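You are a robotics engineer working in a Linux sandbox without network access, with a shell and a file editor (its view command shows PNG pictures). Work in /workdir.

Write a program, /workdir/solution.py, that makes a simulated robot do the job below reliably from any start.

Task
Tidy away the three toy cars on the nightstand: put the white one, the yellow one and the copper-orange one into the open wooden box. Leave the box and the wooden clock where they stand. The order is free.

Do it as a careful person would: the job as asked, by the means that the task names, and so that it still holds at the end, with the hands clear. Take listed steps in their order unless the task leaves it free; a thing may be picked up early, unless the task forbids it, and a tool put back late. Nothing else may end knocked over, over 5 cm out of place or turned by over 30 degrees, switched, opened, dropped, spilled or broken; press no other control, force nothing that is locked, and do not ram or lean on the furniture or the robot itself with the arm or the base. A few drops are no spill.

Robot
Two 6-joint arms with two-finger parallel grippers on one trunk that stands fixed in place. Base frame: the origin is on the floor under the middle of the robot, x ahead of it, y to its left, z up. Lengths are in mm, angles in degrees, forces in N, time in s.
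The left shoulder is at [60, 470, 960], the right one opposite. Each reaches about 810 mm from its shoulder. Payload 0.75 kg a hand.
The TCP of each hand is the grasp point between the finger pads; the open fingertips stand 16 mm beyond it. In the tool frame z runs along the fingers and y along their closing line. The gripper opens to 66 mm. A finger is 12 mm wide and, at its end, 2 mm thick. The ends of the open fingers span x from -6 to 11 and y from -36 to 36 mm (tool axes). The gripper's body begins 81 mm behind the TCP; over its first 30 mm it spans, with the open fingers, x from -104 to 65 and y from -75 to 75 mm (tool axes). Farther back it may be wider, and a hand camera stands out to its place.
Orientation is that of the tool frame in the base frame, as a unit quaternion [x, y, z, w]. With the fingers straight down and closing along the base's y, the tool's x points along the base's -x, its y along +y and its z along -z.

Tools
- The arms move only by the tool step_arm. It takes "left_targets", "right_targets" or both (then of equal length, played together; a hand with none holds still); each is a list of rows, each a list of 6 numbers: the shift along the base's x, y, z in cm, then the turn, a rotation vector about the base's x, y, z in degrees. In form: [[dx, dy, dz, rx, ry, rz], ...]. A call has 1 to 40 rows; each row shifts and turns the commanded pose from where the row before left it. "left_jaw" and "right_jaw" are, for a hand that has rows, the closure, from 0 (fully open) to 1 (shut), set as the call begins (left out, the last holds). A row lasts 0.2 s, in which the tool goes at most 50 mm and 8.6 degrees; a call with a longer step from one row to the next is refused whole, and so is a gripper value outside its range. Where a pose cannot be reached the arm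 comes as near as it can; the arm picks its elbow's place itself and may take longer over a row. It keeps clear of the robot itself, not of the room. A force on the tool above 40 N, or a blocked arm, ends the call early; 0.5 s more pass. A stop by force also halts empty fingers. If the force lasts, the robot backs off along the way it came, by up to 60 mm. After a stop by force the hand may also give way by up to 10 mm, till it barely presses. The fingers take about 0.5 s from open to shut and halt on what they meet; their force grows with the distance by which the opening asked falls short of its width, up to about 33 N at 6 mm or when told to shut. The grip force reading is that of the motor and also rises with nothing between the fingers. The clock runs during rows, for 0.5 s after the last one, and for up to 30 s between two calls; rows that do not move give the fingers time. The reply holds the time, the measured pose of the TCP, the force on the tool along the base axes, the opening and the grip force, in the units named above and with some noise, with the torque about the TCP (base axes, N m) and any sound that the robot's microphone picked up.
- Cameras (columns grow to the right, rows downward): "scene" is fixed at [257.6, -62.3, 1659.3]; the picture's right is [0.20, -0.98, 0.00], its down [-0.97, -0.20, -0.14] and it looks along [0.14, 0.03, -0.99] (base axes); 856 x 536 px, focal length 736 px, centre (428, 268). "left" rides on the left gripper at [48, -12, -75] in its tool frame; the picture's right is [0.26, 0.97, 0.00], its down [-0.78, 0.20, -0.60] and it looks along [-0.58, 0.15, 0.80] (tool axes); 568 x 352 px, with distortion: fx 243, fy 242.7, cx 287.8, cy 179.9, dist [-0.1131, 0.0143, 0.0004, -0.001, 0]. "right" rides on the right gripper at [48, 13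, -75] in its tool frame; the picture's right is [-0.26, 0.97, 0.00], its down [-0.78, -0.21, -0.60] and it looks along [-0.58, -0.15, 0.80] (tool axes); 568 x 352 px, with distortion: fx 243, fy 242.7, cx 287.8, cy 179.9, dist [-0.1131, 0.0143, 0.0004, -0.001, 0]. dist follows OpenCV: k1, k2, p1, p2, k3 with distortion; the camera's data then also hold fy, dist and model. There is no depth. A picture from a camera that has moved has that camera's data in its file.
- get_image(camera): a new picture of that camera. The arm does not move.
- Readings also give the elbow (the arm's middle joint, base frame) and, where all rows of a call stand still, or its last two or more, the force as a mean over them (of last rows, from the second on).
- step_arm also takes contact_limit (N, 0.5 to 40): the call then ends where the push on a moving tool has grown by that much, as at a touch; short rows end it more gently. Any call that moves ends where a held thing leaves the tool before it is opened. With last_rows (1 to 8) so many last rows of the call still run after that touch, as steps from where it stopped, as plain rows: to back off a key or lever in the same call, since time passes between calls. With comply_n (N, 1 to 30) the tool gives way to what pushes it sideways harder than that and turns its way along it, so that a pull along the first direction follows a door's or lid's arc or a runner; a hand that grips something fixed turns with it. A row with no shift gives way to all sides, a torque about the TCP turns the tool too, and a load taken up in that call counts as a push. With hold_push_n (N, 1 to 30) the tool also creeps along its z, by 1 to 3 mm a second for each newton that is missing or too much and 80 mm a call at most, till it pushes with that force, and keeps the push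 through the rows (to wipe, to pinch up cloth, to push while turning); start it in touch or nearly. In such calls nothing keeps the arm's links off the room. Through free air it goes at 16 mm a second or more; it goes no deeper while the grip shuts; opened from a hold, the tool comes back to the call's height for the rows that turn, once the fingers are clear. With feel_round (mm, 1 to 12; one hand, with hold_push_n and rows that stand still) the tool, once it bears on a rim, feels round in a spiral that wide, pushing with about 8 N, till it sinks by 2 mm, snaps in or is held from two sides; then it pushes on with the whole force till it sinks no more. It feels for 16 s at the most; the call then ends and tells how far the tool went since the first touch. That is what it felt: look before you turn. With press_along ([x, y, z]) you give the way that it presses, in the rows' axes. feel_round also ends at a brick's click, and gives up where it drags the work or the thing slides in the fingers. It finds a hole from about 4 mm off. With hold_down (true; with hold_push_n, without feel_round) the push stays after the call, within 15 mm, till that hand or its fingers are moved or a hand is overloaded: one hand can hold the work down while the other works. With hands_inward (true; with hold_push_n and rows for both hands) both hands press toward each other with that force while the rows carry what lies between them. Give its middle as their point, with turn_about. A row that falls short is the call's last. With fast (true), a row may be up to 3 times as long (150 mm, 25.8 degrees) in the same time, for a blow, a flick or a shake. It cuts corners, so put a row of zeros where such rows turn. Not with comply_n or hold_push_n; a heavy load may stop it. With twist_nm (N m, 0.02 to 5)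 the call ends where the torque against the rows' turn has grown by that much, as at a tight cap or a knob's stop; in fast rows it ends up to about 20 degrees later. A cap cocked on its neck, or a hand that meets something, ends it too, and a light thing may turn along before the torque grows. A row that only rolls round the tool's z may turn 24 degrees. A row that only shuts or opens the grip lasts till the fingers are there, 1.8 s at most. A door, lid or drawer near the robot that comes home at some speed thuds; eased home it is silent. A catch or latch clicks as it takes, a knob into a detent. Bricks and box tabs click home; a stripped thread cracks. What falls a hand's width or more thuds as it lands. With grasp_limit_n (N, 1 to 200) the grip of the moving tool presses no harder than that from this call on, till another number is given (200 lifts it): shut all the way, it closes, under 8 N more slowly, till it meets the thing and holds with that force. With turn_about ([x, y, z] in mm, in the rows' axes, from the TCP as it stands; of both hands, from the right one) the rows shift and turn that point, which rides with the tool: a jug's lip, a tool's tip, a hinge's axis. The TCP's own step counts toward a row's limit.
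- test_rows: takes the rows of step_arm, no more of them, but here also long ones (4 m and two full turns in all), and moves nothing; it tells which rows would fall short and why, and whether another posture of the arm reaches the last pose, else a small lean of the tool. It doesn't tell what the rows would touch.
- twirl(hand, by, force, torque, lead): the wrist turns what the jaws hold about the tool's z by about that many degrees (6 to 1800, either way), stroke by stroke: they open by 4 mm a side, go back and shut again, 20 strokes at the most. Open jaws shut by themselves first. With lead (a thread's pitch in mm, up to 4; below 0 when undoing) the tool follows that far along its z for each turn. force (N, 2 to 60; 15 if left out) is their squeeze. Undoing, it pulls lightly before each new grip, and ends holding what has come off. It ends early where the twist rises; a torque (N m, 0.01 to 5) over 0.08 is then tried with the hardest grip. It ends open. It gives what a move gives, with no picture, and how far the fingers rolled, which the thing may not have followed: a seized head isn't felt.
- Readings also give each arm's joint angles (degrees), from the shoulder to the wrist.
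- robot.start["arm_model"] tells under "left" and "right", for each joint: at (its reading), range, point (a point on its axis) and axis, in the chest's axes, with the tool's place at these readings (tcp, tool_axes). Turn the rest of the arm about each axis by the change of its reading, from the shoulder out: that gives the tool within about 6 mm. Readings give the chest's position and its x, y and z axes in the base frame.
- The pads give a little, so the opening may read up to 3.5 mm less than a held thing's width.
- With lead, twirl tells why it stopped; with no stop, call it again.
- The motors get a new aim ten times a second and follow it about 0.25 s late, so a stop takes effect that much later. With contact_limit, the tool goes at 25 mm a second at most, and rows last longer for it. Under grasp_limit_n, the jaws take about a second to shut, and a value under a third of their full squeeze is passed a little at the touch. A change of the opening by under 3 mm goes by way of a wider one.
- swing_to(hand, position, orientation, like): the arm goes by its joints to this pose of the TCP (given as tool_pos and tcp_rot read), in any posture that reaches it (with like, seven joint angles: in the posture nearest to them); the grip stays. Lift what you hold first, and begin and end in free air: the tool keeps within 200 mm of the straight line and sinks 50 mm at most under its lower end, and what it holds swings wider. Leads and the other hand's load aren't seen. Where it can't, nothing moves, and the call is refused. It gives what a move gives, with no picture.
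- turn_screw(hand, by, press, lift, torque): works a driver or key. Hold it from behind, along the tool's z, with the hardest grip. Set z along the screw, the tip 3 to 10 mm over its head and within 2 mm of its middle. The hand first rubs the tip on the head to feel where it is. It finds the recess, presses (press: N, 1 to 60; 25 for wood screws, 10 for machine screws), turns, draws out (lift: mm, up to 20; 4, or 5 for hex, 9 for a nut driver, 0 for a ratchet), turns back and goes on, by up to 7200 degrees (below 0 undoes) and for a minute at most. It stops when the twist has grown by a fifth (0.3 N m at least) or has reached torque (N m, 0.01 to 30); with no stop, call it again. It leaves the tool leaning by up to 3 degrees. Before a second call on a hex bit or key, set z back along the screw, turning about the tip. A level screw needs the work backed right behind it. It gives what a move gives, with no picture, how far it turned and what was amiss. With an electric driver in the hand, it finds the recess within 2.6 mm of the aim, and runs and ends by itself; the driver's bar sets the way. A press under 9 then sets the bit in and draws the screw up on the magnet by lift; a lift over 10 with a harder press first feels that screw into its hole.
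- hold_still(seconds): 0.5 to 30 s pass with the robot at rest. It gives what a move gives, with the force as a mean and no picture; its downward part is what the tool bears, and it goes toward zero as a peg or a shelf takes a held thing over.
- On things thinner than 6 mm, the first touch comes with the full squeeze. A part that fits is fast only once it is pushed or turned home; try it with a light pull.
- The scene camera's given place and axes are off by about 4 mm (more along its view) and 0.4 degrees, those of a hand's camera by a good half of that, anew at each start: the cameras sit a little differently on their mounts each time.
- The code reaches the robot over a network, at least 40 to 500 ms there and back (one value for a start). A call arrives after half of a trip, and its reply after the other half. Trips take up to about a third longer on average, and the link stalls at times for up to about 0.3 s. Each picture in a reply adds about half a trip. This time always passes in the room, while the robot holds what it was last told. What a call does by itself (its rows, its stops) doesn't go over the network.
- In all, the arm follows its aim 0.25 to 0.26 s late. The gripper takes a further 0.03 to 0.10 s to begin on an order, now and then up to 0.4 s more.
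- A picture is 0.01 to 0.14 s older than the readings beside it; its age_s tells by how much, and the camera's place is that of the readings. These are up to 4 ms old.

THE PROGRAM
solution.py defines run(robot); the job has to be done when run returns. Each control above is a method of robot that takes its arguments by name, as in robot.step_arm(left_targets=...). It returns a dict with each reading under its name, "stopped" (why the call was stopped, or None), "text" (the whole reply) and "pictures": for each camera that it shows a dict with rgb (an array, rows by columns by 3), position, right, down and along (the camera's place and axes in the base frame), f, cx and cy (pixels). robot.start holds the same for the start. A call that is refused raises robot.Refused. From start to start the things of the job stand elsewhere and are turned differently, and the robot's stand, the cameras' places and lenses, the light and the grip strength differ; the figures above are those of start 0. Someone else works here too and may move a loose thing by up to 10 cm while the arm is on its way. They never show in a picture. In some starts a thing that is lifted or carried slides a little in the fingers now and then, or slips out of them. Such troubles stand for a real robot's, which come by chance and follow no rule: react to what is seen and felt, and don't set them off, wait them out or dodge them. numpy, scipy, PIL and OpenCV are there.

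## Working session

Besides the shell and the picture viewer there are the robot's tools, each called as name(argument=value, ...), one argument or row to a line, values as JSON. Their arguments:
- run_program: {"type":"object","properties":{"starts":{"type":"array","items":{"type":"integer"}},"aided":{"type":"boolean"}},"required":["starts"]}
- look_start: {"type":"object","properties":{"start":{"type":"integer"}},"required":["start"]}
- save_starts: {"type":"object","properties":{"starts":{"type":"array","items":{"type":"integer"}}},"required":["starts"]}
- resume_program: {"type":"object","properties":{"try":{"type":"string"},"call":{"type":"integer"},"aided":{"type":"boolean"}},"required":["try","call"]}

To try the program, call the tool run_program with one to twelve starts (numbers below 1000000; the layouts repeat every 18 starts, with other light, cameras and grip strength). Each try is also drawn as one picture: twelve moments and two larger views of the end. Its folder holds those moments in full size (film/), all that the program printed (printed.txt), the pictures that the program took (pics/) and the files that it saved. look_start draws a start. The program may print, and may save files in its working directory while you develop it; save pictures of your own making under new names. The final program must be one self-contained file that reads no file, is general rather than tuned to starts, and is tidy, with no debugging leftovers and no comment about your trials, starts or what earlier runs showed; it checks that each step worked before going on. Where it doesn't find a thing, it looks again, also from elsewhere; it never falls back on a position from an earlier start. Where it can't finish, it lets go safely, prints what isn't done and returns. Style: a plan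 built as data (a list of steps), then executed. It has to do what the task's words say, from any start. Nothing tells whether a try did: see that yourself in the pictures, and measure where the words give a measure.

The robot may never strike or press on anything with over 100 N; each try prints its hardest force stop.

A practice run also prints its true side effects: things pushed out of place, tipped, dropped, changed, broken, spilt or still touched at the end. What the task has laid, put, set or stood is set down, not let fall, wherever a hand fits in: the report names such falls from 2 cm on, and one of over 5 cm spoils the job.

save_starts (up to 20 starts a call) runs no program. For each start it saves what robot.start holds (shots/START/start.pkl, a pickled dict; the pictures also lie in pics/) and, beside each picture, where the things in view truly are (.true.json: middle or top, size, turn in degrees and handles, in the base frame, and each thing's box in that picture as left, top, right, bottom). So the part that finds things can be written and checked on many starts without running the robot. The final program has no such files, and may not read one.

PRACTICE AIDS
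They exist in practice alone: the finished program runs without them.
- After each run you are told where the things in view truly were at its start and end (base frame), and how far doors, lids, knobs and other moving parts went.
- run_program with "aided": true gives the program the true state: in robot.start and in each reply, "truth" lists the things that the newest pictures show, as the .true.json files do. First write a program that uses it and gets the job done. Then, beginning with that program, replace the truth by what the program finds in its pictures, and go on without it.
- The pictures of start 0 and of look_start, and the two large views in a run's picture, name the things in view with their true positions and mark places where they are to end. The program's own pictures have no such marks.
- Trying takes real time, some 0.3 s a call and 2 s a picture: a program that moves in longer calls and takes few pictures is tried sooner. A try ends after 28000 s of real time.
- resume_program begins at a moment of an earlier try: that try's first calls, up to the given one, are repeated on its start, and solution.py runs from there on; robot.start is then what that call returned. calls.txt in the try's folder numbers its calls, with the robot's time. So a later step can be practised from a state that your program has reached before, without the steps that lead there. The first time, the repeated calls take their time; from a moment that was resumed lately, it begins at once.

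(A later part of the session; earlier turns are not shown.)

```bash
cd /workdir && grep -v "   off\|   gap\|\] [a-z_]*$" runs/008_start7/trace.txt | cut -c1-170
```

```text
[  1    0s    6r]  room (469,-127,-0|16) err(-1,3|-74) stand (456,-174,691|0) 0.39
[  1    0s    7r]  route l ok L-2 B999 K251 C999 o132 J-8 peak 659.57 to [290. 387. 964.]
[  4   15s   21r]  route r ok L-1 B999 K134 C999 o79 J8 peak 1.53 to [ 304. -470.  964.]
[  7   22s   34r]  room (469,-127,0|16) err(-1,3|-74) stand (456,-173,691|0) 0.41
[  8   22s   39r]  box (508,-123,691|165) err(-6,5|1) 0.31
[  8   22s   40r]  clock (611,-336,791|0) err(-5,4|0) 0.68
[  8   22s   42r]  cars r0 w (349,-81,701|106) err(-5,3|-2) 0.63; y (518,-303,701|-166) err(-3,4|-5) 0.52; c (511,62,701|-60) err(-7,5|1) 0.59;
[  8   22s   48r] MOVE white right cost 0.51 tilt -20->-25 grip (348,-78,708|-74) rest (473,-156,709|-92) BOX
[  9   38s   57r]  route r ok L50 B39 K152 C38 o59 J13 peak 0.01 to [342. -58. 764.]
[ 14   52s   72r]  cars r0 w (359,-84,701|108) err(5,-0|0) 0.67;
[ 14   52s   72r]   cal drift [-4.  2.] [-0.  0. -0. -0.  0.  0.] [ 0.  -0.1 -0.1  1.2  0.4  1.4] rms [0.5]
[ 14   52s   72r]  sighted (349,-81,699|107) err(-5,3|-1) in tool [ 5.2 -6.4 72.1]
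[ 14   52s   73r]  route r ok L52 B61 K271 C11 o63 J11 peak 0.04 to [346. -70. 729.]
[ 16   56s   78r]  cars r0 w (349,-80,701|107) err(-5,4|-1) 0.60;
[ 16   56s   79r]   cal drift [-5.  2.] [0. 0. 0. 0. 0. 0.] [ 0.  -0.2 -0.1  1.1  0.4  1.8] rms [0.3 0.4]
[ 16   56s   79r]  sighted (349,-81,700|106) err(-5,3|-2) in tool [ 2.  -1.1 32.4]
[ 16   56s   79r] grip gripz 707.1 restz 718.5 tilt -20->-25 cost 0.49
[ 27   70s   93r]    touch True z 710.0878051565776 steps [ 2.6  3.5  0.5 -0.  -0.  -0.1 -0.1  0.1 -0.1] Fz [ 5.  5.  5. 10. 12.  5.  5.  6.  3.  3.]
[ 29   73s   99r]  route r ok L52 B27 K64 C76 o60 J12 peak 0.16 to [ 474. -159.  804.]
[ 34   87s  118r]   load 0.68 moved [ 1.9 -1.   0.3] pitch -0 err(-8,10|-1)
[ 34   87s  119r]  sighted box {'loose': True} (503,-119,689|164) err(-11,9|-0) rim 0.20 n 132 moved [-5.  3. -2.] tilt [ 1.5 -0.1]
[ 34   87s  119r]   cal drift [-4. -2.] [ 0.  0. -0.  0.  0. -0.] [ 0.  -0.3 -0.2  1.6  0.1  0.7] rms [0.6 0.7 0.4]
[ 34   87s  120r]  sighted box {'loose': False} (508,-122,691|164) err(-6,6|0) rim 0.20 n 131 moved [-0.  0.  0.] tilt [0. 0.]
[ 34   87s  126r]  route r ok L59 B37 K59 C76 o120 J19 peak 0.01 to [ 480. -159.  803.]
[ 35   97s  135r] set_down gripz 707.1 restz 717.9 tilt -20->-27 cost 0.71
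[ 35   97s  137r]  route r ok L22 B17 K41 C51 o81 J15 peak 0.15 to [ 480. -159.  735.]
[ 48  115s  160r]    touch True z 722.6066890197474 steps [ 3.2  3.5  2.4  1.   0.   0.  -0.1  0.   0.1 -0.2] Fz [ 8.  6.  7.  7.  9. 12.  2.  0. -3. -4. -5.]
[ 50  120s  165r]  route r ok L15 B19 K41 C60 o80 J15 peak 0.27 to [ 480. -159.  803.]
[ 53  126s  173r]  cars r0 w (479,-152,709|-87) err(-7,7|-1) 0.81;
[ 53  126s  173r]  sighted (479,-152,708|-86) err(-7,7|-0) in tool [-53.6 -33.5  69.5]
[ 53  126s  173r]   PLACED wanted [19. 42.] error [-0.3 -4.6] yaw -5
[ 53  126s  175r]  route r ok L59 B35 K58 C62 o120 J21 peak 0.01 to [ 300. -472.  964.]
[ 56  135s  186r]  box (508,-123,691|165) err(-6,5|1) 0.30
[ 56  135s  187r]  clock (611,-336,791|0) err(-5,4|0) 0.67
[ 56  135s  189r]  cars r0 w (481,-154,709|-86) err(-5,5|-0) 0.67; y (518,-303,701|-166) err(-3,4|-5) 0.52; c (511,62,701|-60) err(-7,5|1) 0.59;
[ 56  135s  194r] MOVE copper left cost 0.98 tilt -20->-20 grip (510,65,708|-60) rest (335,-56,701|80) relay
[ 57  146s  204r]  route l ok L148 B56 K326 C39 o98 J17 peak 0.00 to [500.  82. 764.]
[ 60  154s  213r]  cars r0 c (515,60,701|-61) err(-3,3|0) 0.72;
[ 60  154s  213r]   cal drift [-5. -1.] [-0.   0.2  0.1 -0.1  0.6 -0.4] [-0.1 -0.3 -0.3  1.6  0.2  0.6] rms [0.6 0.7 0.4 0.2]
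[ 60  154s  213r]  sighted (512,62,702|-61) err(-6,5|0) in tool [ 4.2 -2.7 65.7]
[ 60  154s  215r]  route l ok L146 B43 K313 C11 o90 J11 peak 0.04 to [506.  72. 732.]
[ 62  159s  220r]  cars r0 c (513,63,701|-60) err(-5,6|1) 0.76;
[ 62  159s  221r]   cal drift [-5. -1.] [-0.2  0.2  0.1  0.4  0.4 -1. ] [-0.  -0.3 -0.3  1.6  0.2  0.6] rms [0.6 0.7 0.4 0.5 0.6]
[ 62  159s  221r]  sighted (512,63,702|-61) err(-6,6|0) in tool [-4.2 -1.1 30.4]
[ 62  159s  221r] grip gripz 708.9 restz 708.1 tilt -20->-20 cost 0.98
[ 74  174s  234r]    touch True z 706.715735193955 steps [ 3.8  1.9  3.   1.5  0.7  0.1 -0.1 -0.  -0.6 -0.5] Fz [ 7.  8.  6.  7. 10. 12.  3. -1. -3. -4. -5.]
[ 76  178s  239r]  route l ok L82 B30 K264 C109 o80 J10 peak 0.15 to [339. -33. 764.]
[ 78  182s  247r]   load 0.77 moved [-1.2  1.5  3.2] pitch -1 err(-3,5|0)
[ 78  182s  247r] set_down gripz 708.9 restz 708.1 tilt -20->-20 cost 0.98
[ 78  182s  248r]  route l ok L92 B61 K277 C118 o80 J9 peak 0.00 to [336. -53. 721.]
[ 91  199s  267r]    touch True z 706.9556463486396 steps [ 2.   4.1  2.1  2.2  0.5  0.   0.   0.   0.  -0.2  0. ] Fz [ 6.  6.  6.  7.  7.  9. 12.  0. -2. -4. -3. -4.]
[ 93  202s  271r]  route l ok L92 B68 K277 C115 o78 J10 peak 0.00 to [338. -30. 760.]
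[ 95  204s  275r]  cars r0 c (334,-59,701|-101) err(-4,3|0) 0.80;
[ 95  204s  275r]  sighted (334,-59,703|-101) err(-4,3|-0) in tool [ 7.1 -1.1 63.2]
[ 95  204s  276r]  route l ok L90 B85 K293 C31 o84 J17 peak 0.00 to [285. 385. 964.]
[ 98  212s  286r]  box (508,-123,691|165) err(-6,5|1) 0.30
[ 98  212s  286r]  clock (611,-336,791|0) err(-5,4|0) 0.67
[ 98  212s  289r]  cars r0 w (481,-154,709|-86) err(-5,5|0) 0.67; y (518,-303,701|-166) err(-3,4|-5) 0.52; c (333,-56,701|-94) err(-5,6|7) 0.51;
[ 98  212s  294r] MOVE copper right cost 0.85 tilt 30->36 grip (333,-60,708|-94) rest (533,-105,709|69) BOX
[ 99  224s  302r]  route r ok L57 B55 K142 C34 o65 J7 peak 0.01 to [331. -90. 760.]
[103  235s  315r]  cars r0 c (333,-53,701|-102) err(-5,9|-1) 0.80;
[103  235s  316r]   cal drift [-4. -2.] [-0.2  0.2  0.1  0.3  0.6 -1. ] [ 0.  -0.3 -0.2  1.6  0.1 -0.4] rms [1.1 1.2 0.3 0.5 0.6 3.4]
[103  235s  316r]  sighted (333,-54,701|-102) err(-5,8|-1) in tool [-3.2 -0.2 70. ]
[103  235s  317r]  route r ok L57 B50 K213 C9 o58 J6 peak 0.05 to [332. -70. 728.]
[105  240s  323r]  cars r0 c (334,-53,701|-101) err(-4,9|-0) 0.75;
[105  240s  324r]   cal drift [-4. -2.] [-0.2  0.2  0.2  0.3  0.7 -1. ] [ 0.1 -0.2 -0.2  1.6  0.1 -1.4] rms [1.6 1.7 0.5 0.5 0.6 2.9 2.7]
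[105  240s  324r]  sighted (334,-54,701|-100) err(-4,8|1) in tool [-1.   0.5 29.9]
[105  240s  324r] grip gripz 708.0 restz 717.7 tilt 30->36 cost 0.78
[115  253s  337r]    touch True z 710.9802694638098 steps [ 3.3  1.4  0.9  0.1 -0.1 -0.1 -0.4 -0.6] Fz [10.  8. 14. 19.  4. -0. -4. -8. -8.]
[118  258s  345r]  route r ok L26 B17 K69 C57 o63 J4 peak 0.14 to [ 530. -109.  803.]
[121  265s  358r]   load 0.61 moved [-4.3  0.4 -3.5] pitch -8 err(-2,11|-1)
[121  265s  358r]  sighted box {'loose': True} (511,-124,694|166) err(-3,4|2) rim 0.24 n 110 moved [ 3. -1.  3.] tilt [ 0.4 -0.4]
[121  265s  359r]   cal drift [-4.  0.] [-0.3  0.2  0.1  0.2  0.4 -1. ] [-0.1 -0.1 -0.   1.7 -0.  -1.5] rms [1.7 1.7 1.3 0.5 0.6 3.  2.7 1.3]
[121  265s  360r]  sighted box {'loose': False} (512,-120,691|166) err(-2,8|2) rim 0.14 n 110 moved [3. 3. 0.] tilt [0. 0.]
[121  265s  365r]  route r ok L24 B26 K53 C40 o87 J4 peak 0.15 to [ 530. -123.  804.]
[122  276s  376r] set_down gripz 708.0 restz 718.7 tilt 30->36 cost 0.65
[122  276s  378r]  route r ok L25 B9 K50 C9 o69 J6 peak 0.22 to [ 530. -123.  736.]
[135  294s  403r]    touch True z 722.3013214919963 steps [ 3.   3.1  2.3  0.9 -0.1  0.7  0.9  0.5  0.7  0.2] Fz [ 9.  9.  9.  9. 11. 14. -0. -3. -4. -5. -8.]
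[137  298s  408r]  route r ok L18 B11 K48 C28 o68 J6 peak 0.26 to [ 530. -123.  803.]
[140  304s  417r]  cars r0 c (538,-115,709|-137) err(-0,8|2) 0.63;
[140  304s  417r]  sighted (538,-114,709|-137) err(-0,9|2) in tool [ 63.5 -17.6  67.5]
[140  304s  417r]   PLACED wanted [-23. -10.] error [ 3.4 -0.6] yaw -1
[140  304s  419r]  route r ok L38 B33 K53 C60 o101 J6 peak 0.05 to [ 297. -512.  964.]
[143  315s  432r]  box (510,-123,691|165) err(-6,5|0) 0.28
[143  315s  433r]  clock (611,-336,791|0) err(-5,4|0) 0.66
[143  315s  436r]  cars r0 w (483,-154,709|-86) err(-5,5|-1) 0.68; y (517,-303,701|-163) err(-4,4|-2) 0.52; c (533,-117,709|-139) err(-5,6|0) 0.50;
[143  315s  440r] MOVE yellow right cost 0.61 tilt 40->45 grip (513,-306,707|-141) rest (499,-69,709|107) BOX
[144  326s  450r]  route r ok L100 B68 K69 C28 o121 J7 peak 0.00 to [ 483. -331.  753.]
[147  333s  460r]  cars r0 y (522,-300,701|-160) err(1,7|1) 0.83;
[147  333s  461r]   cal drift [-6.  1.] [-0.3  0.3  0.1  0.2 -0.1 -1. ] [-0.3 -0.1 -0.   1.7 -0.1 -1.3] rms [1.5 1.7 0.5 0.6 3.1 2.8 1.  2.1]
[147  333s  461r]  sighted (521,-301,701|-160) err(-0,6|1) in tool [-6.1 -1.6 72.2]
[147  333s  462r]  route r ok L124 B42 K46 C3 o122 J7 peak 0.46 to [ 506. -315.  726.]
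[149  339s  469r]  cars r0 y (520,-301,701|-160) err(-1,6|1) 0.76;
[149  339s  470r]   cal drift [-7.  2.] [-0.3  0.3  0.1  0.2 -0.5 -0.9] [-0.4 -0.1 -0.1  1.6 -0.1 -1.1] rms [1.9 0.5 0.7 3.3 3.  0.9 1.7 1.8]
[149  339s  470r]  sighted (520,-301,701|-160) err(-1,6|1) in tool [-1.2  1.6 31.7]
[149  339s  470r] grip gripz 707.2 restz 716.3 tilt 40->45 cost 0.30
[158  352s  483r]    touch True z 710.5211767244623 steps [ 2.7  1.5  1.2  0.2 -0.2 -0.3 -1.5] Fz [10. 10. 13. 21.  7. -0. -5. -8.]
[160  355s  491r]  route r ok L41 B27 K33 C61 o93 J4 peak 0.12 to [500. -74. 801.]
[163  364s  504r]   load 0.00 moved [-2.8 -0.7 -1.5] pitch -0 err(-8,8|19)
[163  364s  505r]  sighted box {'loose': True} (510,-124,693|166) err(-6,4|1) rim 0.31 n 79 moved [ 1. -2.  2.] tilt [-0.5  0.7]
[163  364s  506r]   cal drift [-7.  3.] [-0.3  0.3  0.1  0.1 -0.6 -0.9] [-0.5  0.  -0.1  1.7 -0.  -1.1] rms [0.6 0.7 3.3 3.  1.  1.6 1.7 1. ]
[163  364s  506r]  sighted box {'loose': False} (509,-121,691|165) err(-7,7|0) rim 0.28 n 80 moved [-1.  2.  0.] tilt [0. 0.]
[163  364s  510r]  route r ok L39 B32 K70 C55 o91 J4 peak 0.03 to [499. -73. 801.]
[164  372s  520r] set_down gripz 707.2 restz 716.3 tilt 40->45 cost 0.30
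[164  372s  522r]  route r ok L39 B12 K39 C10 o65 J4 peak 0.17 to [499. -73. 733.]
[177  391s  548r]    touch True z 718.0894367885289 steps [3.1 3.6 2.8 2.4 0.  0.3 0.1 0.2 0.  1.2] Fz [ 9.  8.  8.  8.  9. 10.  2. -1. -4. -2. -6.]
[179  395s  556r]  route r ok L38 B12 K42 C22 o61 J4 peak 0.19 to [500. -73. 802.]
[182  402s  566r]  cars r0 y (512,-28,709|-169) err(6,48|81) 0.39;
[182  402s  567r]  cars r90 y (464,-37,701|14) err(-42,39|84) 0.34;
[182  402s  567r]  cars r180 y (476,-48,709|-142) err(-30,28|-72) 0.33;
[182  402s  568r]  cars r270 y (493,-17,709|79) err(-13,59|-31) 0.37;
[182  402s  569r]   FAINT 0.43
[182  402s  569r] PRINT Trouble: the yellow car is not where it should be
[183  409s  574r]  route r ok L39 B33 K71 C57 o91 J4 peak 0.03 to [500. -73. 802.]
[184  411s  577r]  route r ok L37 B29 K69 C62 o93 J4 peak 0.04 to [ 293. -510.  964.]
[187  420s  588r]  box (509,-123,691|165) err(-6,5|0) 0.27
[187  420s  589r]  clock (611,-336,791|0) err(-5,4|0) 0.66
[187  420s  591r]  cars r0 w (482,-154,709|-86) err(-6,6|-1) 0.67; y (499,-73,709|-68) err(-7,3|2) 0.43; c (533,-117,709|-138) err(-5,5|1) 0.50;
[187  420s  592r]  cars r90 y (458,-64,701|-149) err(-48,12|-79) 0.30;
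[187  420s  594r]  cars r180 y (500,-73,709|109) err(-6,3|-1) 0.54;
[187  420s  596r]  cars r270 y (498,-67,709|35) err(-8,9|-75) 0.33;
[188  432s  608r]  route r ok L68 B140 K225 C207 o51 J17 peak 0.00 to [ 300. -149.  884.]
[191  440s  617r]  cars r0 y (497,-71,709|-72) err(-9,5|-2) 0.61;
[191  440s  618r]  route r ok L70 B154 K275 C213 o50 J17 peak 0.00 to [ 274. -387. 1027.]
[194  451s  629r] MOVE None
[194  451s  629r] PRINT All three cars are in the box.
```

```bash
cd /workdir && grep -v "   off\|   gap" runs/008_start9/trace.txt | cut -c1-170
```

```text
[  0    0s    0r] find_room
[  1    0s    6r]  room (466,277,0|1) err(7,1|46) stand (493,234,691|45) 0.32
[  1    0s    6r] park
[  1    0s    7r]  route l ok L29 B999 K111 C999 o50 J9 peak 0.07 to [ 291.  511. 1027.]
[  3   11s   16r] park
[  3   11s   17r]  route r ok L87 B999 K277 C999 o127 J2 peak 0.03 to [ 290. -386.  964.]
[  6   20s   26r] find_room
[  7   20s   32r]  room (466,277,-0|1) err(7,1|46) stand (493,233,691|45) 0.33
[  7   20s   32r] look
[  8   20s   38r]  box (443,199,691|100) err(4,-3|-1) 0.28
[  8   20s   39r]  clock (646,185,791|70)  0.13
[  8   20s   41r]  cars r0 w (259,357,701|-141) err(5,0|0) 0.81; y (595,66,701|-156) err(7,-4|-4) 0.58; c (418,408,701|-148) err(6,-1|0) 0.68;
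[  8   20s   42r] peek
[  9   31s   47r]  route r ok L120 B146 K165 C147 o132 J6 peak 0.00 to [505.  -1. 859.]
[ 13   41s   59r]  clock (614,114,791|64) err(-85,-59|19) 0.13
[ 13   41s   59r] park
[ 13   41s   60r]  route r ok L120 B146 K164 C149 o132 J5 peak 0.00 to [ 290. -386.  964.]
[ 16   50s   69r] peek
[ 17   52s   72r]  route l ok L54 B91 K90 C163 o54 J5 peak 0.01 to [306. 241. 868.]
[ 20   60s   80r] PRINT Trouble: the left arm does not follow its path
[ 20   60s   80r] draw_back
[ 20   60s   80r] draw_back
[ 20   60s   80r] park
[ 20   60s   81r]  route l ok L85 B283 K93 C233 o75 J5 peak 0.00 to [ 291.  511. 1027.]
[ 22   66s   86r] park
[ 22   66s   86r] look
[ 23   66s   89r]  box (443,199,691|100) err(4,-3|-1) 0.28
[ 23   66s   90r]  clock (645,186,791|70)  0.14
[ 23   66s   92r]  cars r0 w (259,357,701|-141) err(5,0|0) 0.81; y (595,66,701|-156) err(7,-4|-4) 0.58; c (418,408,701|-148) err(6,-1|0) 0.68;
[ 23   66s   97r] MOVE white left cost 0.87 tilt 20->14 grip (261,359,708|47) rest (391,213,709|29) BOX
[ 23   66s   97r] reach
[ 24   77s  107r]  route l ok L60 B85 K16 C38 o41 J6 peak 0.25 to [275. 374. 764.]
[ 28   92s  121r] choose_grip
[ 29   92s  123r]  cars r0 w (257,356,701|-140) err(3,-1|1) 0.81;
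[ 29   92s  124r]   cal drift [2. 1.] [ 0.  -0.  -0.   0.2 -0.1  0.2] [0. 0. 0. 0. 0. 0.] rms [0.1]
[ 29   92s  124r]  sighted (259,357,701|-141) err(5,0|0) in tool [-3.2 -1.1 69.2]
[ 29   92s  124r] close_in
[ 29   92s  125r]  route l ok L63 B66 K14 C10 o20 J10 peak 0.29 to [266. 365. 730.]
[ 31   97s  132r]  cars r0 w (259,358,701|-141) err(5,1|0) 0.76;
[ 31   97s  132r]   cal drift [2. 0.] [ 0.  -0.  -0.   0.3 -0.1  0.2] [0. 0. 0. 0. 0. 0.] rms [0.1 0.1]
[ 31   97s  132r]  sighted (259,358,701|-141) err(5,1|0) in tool [-0.4 -0.7 31.3]
[ 31   97s  132r] grip gripz 708.5 restz 717.3 tilt 20->14 cost 0.57
[ 38  105s  141r] STOPPED stopped in row 1 (left hand): the force on the tool passed its limit at 40 N (the readings are from after the stop); the commanded pose is now t
[ 39  107s  142r] PRINT Trouble: the left arm was stopped: stopped in row 1 (left hand): the force on the tool passed its limit at 40 N (the readings are from after the s
[ 39  107s  142r] draw_back
[ 40  108s  145r]  route l ok L56 B53 K16 C6 o13 J8 peak 0.28 to [275. 374. 765.]
[ 41  112s  149r] draw_back
[ 41  112s  149r] park
[ 41  112s  151r]  route l ok L58 B85 K17 C37 o41 J6 peak 0.20 to [ 293.  511. 1027.]
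[ 45  127s  165r] park
[ 45  127s  165r] look
[ 46  127s  168r]  box (443,199,691|100) err(4,-3|-1) 0.28
[ 46  127s  169r]  clock (646,185,791|70)  0.13
[ 46  127s  171r]  cars r0 w (259,357,701|-141) err(5,0|0) 0.81; y (595,66,701|-156) err(7,-4|-4) 0.58; c (418,408,701|-148) err(6,-1|0) 0.68;
[ 46  127s  177r] MOVE white left cost 0.92 tilt 20->21 grip (262,358,711|41) rest (397,212,709|19) BOX
[ 46  127s  177r] reach
[ 47  138s  185r]  route l ok L48 B83 K16 C41 o38 J6 peak 0.21 to [281. 367. 767.]
[ 52  154s  198r] choose_grip
[ 53  154s  201r]  cars r0 w (260,357,701|-140) err(6,-0|1) 0.74;
[ 53  154s  201r]   cal drift [3. 0.] [-0.   0.  -0.   0.3  0.1  0.4] [0. 0. 0. 0. 0. 0.] rms [0.1 0.2 0.4]
[ 53  154s  201r]  sighted (259,357,701|-140) err(5,0|1) in tool [ 1.5  1.3 72. ]
[ 53  154s  202r] close_in
[ 53  154s  203r]  route l ok L47 B68 K17 C13 o28 J15 peak 0.20 to [270. 362. 733.]
[ 55  159s  208r]  cars r0 w (259,357,701|-139) err(5,-0|2) 0.71;
[ 55  159s  209r]   cal drift [3. 1.] [-0.   0.  -0.   0.4  0.1  0.6] [0. 0. 0. 0. 0. 0.] rms [0.2 0.3 0.3 0.5]
[ 55  159s  209r]  sighted (259,357,701|-140) err(5,-0|1) in tool [-1.2  1.1 34.3]
[ 55  159s  209r] grip gripz 710.1 restz 718.0 tilt 20->21 cost 0.54
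[ 65  169s  218r]    touch True z 715.4356785675486 steps [ 2.1  1.5  0.2 -0.2 -0.1 -0.   0.2 -0.6] Fz [  7.   6.  16.  25.   6.  -4.  -6. -10. -13.]
[ 66  171s  220r] lift
[ 67  172s  221r] carry
[ 67  172s  223r]  route l ok L22 B28 K34 C81 o22 J11 peak 0.15 to [395. 210. 803.]
[ 70  183s  233r] choose_place
[ 71  183s  236r]   load 0.78 moved [-3.8  1.9 -2.8] pitch 4 err(-0,3|-1)
[ 71  183s  236r]  sighted box {'loose': True} (440,204,693|99) err(1,2|-2) rim 0.26 n 77 moved [-4.  4.  2.] tilt [-0.7  2.4]
[ 71  183s  237r]   cal drift [ 3. -3.] [-0.4  0.2 -0.   1.5 -0.2 -1.1] [0. 0. 0. 0. 0. 0.] rms [0.5 0.7 0.8 1.  1.2]
[ 71  183s  237r]  sighted box {'loose': False} (441,200,691|100) err(2,-2|-1) rim 0.25 n 78 moved [-2.  1.  0.] tilt [0. 0.]
[ 71  183s  243r]  route l ok L14 B22 K83 C161 o98 J30 peak 0.31 to [386. 211. 803.]
[ 72  193s  251r] set_down gripz 710.1 restz 718.3 tilt 20->18 cost 0.51
[ 72  193s  252r]  route l ok L13 B13 K79 C143 o104 J27 peak 0.35 to [386. 211. 738.]
[ 85  206s  271r]    touch True z 722.5405631174351 steps [ 4.8  2.7  2.2  2.4  0.7  1.1  0.1 -0.1  0.   0.  -0.1] Fz [ 5.  6.  8.  6.  6.  9. 12.  3.  1. -1. -2. -6.]
[ 85  206s  271r] let_go
[ 87  209s  274r]  route l ok L13 B16 K78 C146 o92 J28 peak 0.35 to [386. 214. 805.]
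[ 88  212s  277r] confirm
[ 89  212s  279r]  cars r0 w (387,211,709|18) err(3,-1|-1) 0.82;
[ 89  212s  279r]  sighted (387,211,710|18) err(3,-1|-1) in tool [ 23.5 -20.2  87.2]
[ 89  212s  279r]   PLACED wanted [22. 54.] error [-1.3 -1.9] yaw 1
[ 89  212s  279r] park
[ 89  212s  281r]  route l ok L15 B21 K56 C60 o41 J4 peak 0.29 to [ 295.  508. 1027.]
[ 92  225s  291r] look
[ 93  225s  294r]  box (443,199,691|100) err(4,-3|-1) 0.27
[ 93  225s  295r]  clock (646,185,791|70)  0.13
[ 93  225s  297r]  cars r0 w (387,211,709|15) err(3,-1|-4) 0.67; y (595,66,701|-156) err(7,-4|-4) 0.58; c (418,408,701|-148) err(6,-1|0) 0.68;
[ 93  225s  301r] MOVE yellow left cost 2.70 tilt -30->-33 grip (591,67,713|9) rest (422,167,709|180) BOX
[ 93  225s  301r] reach
[ 94  236s  311r]  route l ok L1 B26 K73 C42 o65 J6 peak 1.58 to [560.  77. 764.]
[100  255s  328r] choose_grip
[101  255s  331r]  cars r0 y (594,66,701|-152) err(6,-4|-0) 0.83;
[101  255s  332r]   cal drift [ 3. -3.] [-0.3  0.2  0.1  1.5 -0.3 -0.9] [0. 0. 0. 0. 0. 0.] rms [0.5 0.7 0.9 1.  1.3 1.4]
[101  255s  332r]  sighted (594,67,702|-153) err(6,-3|-1) in tool [-6.3 -1.3 71.8]
[101  255s  332r] close_in
[101  255s  333r]  route l ok L-0 B18 K68 C8 o145 J6 peak 1.68 to [578.  71. 734.]
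[105  264s  345r]  cars r0 y (595,66,701|-153) err(7,-4|-1) 0.87;
[105  264s  346r]   cal drift [ 4. -4.] [-0.4  0.2  0.2  1.6 -0.3 -0.8] [0. 0. 0. 0. 0. 0.] rms [0.6 0.7 0.9 0.9 1.3 1.4 1.4]
[105  264s  346r]  sighted (594,67,703|-153) err(6,-3|-1) in tool [-3.  -0.4 34.1]
[105  264s  346r] grip gripz 714.5 restz 717.8 tilt -30->-33 cost 0.66
[116  275s  359r]    touch True z 710.5291881457829 steps [ 3.   2.5  2.2  1.   4.4  3.5  0.8  1.5 -0.8] Fz [ 7.  8.  8.  9. 12.  9.  8. 11. 11. -1.]
[117  277s  361r] lift
[118  278s  363r] carry
[118  278s  366r]  route l ok L9 B18 K57 C67 o69 J1 peak 0.71 to [417. 168. 803.]
[121  289s  381r] choose_place
[122  289s  383r]   load 0.68 moved [12.5  5.5  0.6] pitch 3 err(4,-3|-3)
[122  289s  384r]  sighted box {'loose': True} (441,199,692|101) err(3,-5|-0) rim 0.24 n 66 moved [-2.  0.  2.] tilt [0.5 0.5]
[122  289s  384r]   cal drift [ 5. -4.] [-0.5  0.3  0.1  2.  -0.1 -1.1] [0. 0. 0. 0. 0. 0.] rms [0.7 1.  1.  1.  1.3 1.3 1.3 0.6]
[122  289s  385r]  sighted box {'loose': False} (442,199,691|100) err(4,-5|-1) rim 0.24 n 63 moved [-1.  0.  0.] tilt [0. 0.]
[122  289s  390r]  route l ok L22 B27 K96 C56 o56 J3 peak 0.17 to [426. 174. 804.]
[123  298s  401r] set_down gripz 714.5 restz 719.2 tilt -30->-21 cost 0.67
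[123  298s  402r]  route l ok L25 B13 K95 C12 o60 J3 peak 0.20 to [426. 174. 733.]
[136  312s  424r]    touch True z 718.6663747465252 steps [ 3.7  2.1  2.7  3.1  0.5  0.4 -0.1 -0.1 -0.1  0.1 -0.3] Fz [ 8.  7.  8.  8.  8. 11. 16.  4. -1. -3. -5. -8.]
[136  312s  424r] let_go
[138  315s  429r]  route l ok L19 B7 K91 C9 o46 J3 peak 0.42 to [423. 173. 805.]
[139  319s  433r] confirm
[140  319s  436r]  cars r0 y (424,162,709|-155) err(5,-4|-0) 0.77;
[140  319s  436r]  sighted (423,162,709|-156) err(4,-4|-1) in tool [-43.  -19.   81.5]
[140  319s  436r]   PLACED wanted [-25.  29.] error [-5.2 -2.4] yaw 4
[140  319s  436r] park
[140  319s  438r]  route l ok L27 B27 K59 C60 o46 J3 peak 0.11 to [ 297.  507. 1027.]
[144  335s  452r] look
[145  335s  455r]  box (443,198,691|102) err(4,-3|-0) 0.22
[145  335s  456r]  clock (620,226,791|82)  0.14
[145  335s  459r]  cars r0 w (387,210,709|11) err(3,0|-8) 0.60; y (425,164,709|-160) err(6,-2|-5) 0.53; c (419,409,701|-150) err(7,-0|-2) 0.62;
[145  335s  462r] MOVE None
[145  335s  462r] PRINT Not done: not seen in the box: the copper car.
[145  335s  462r] end
```

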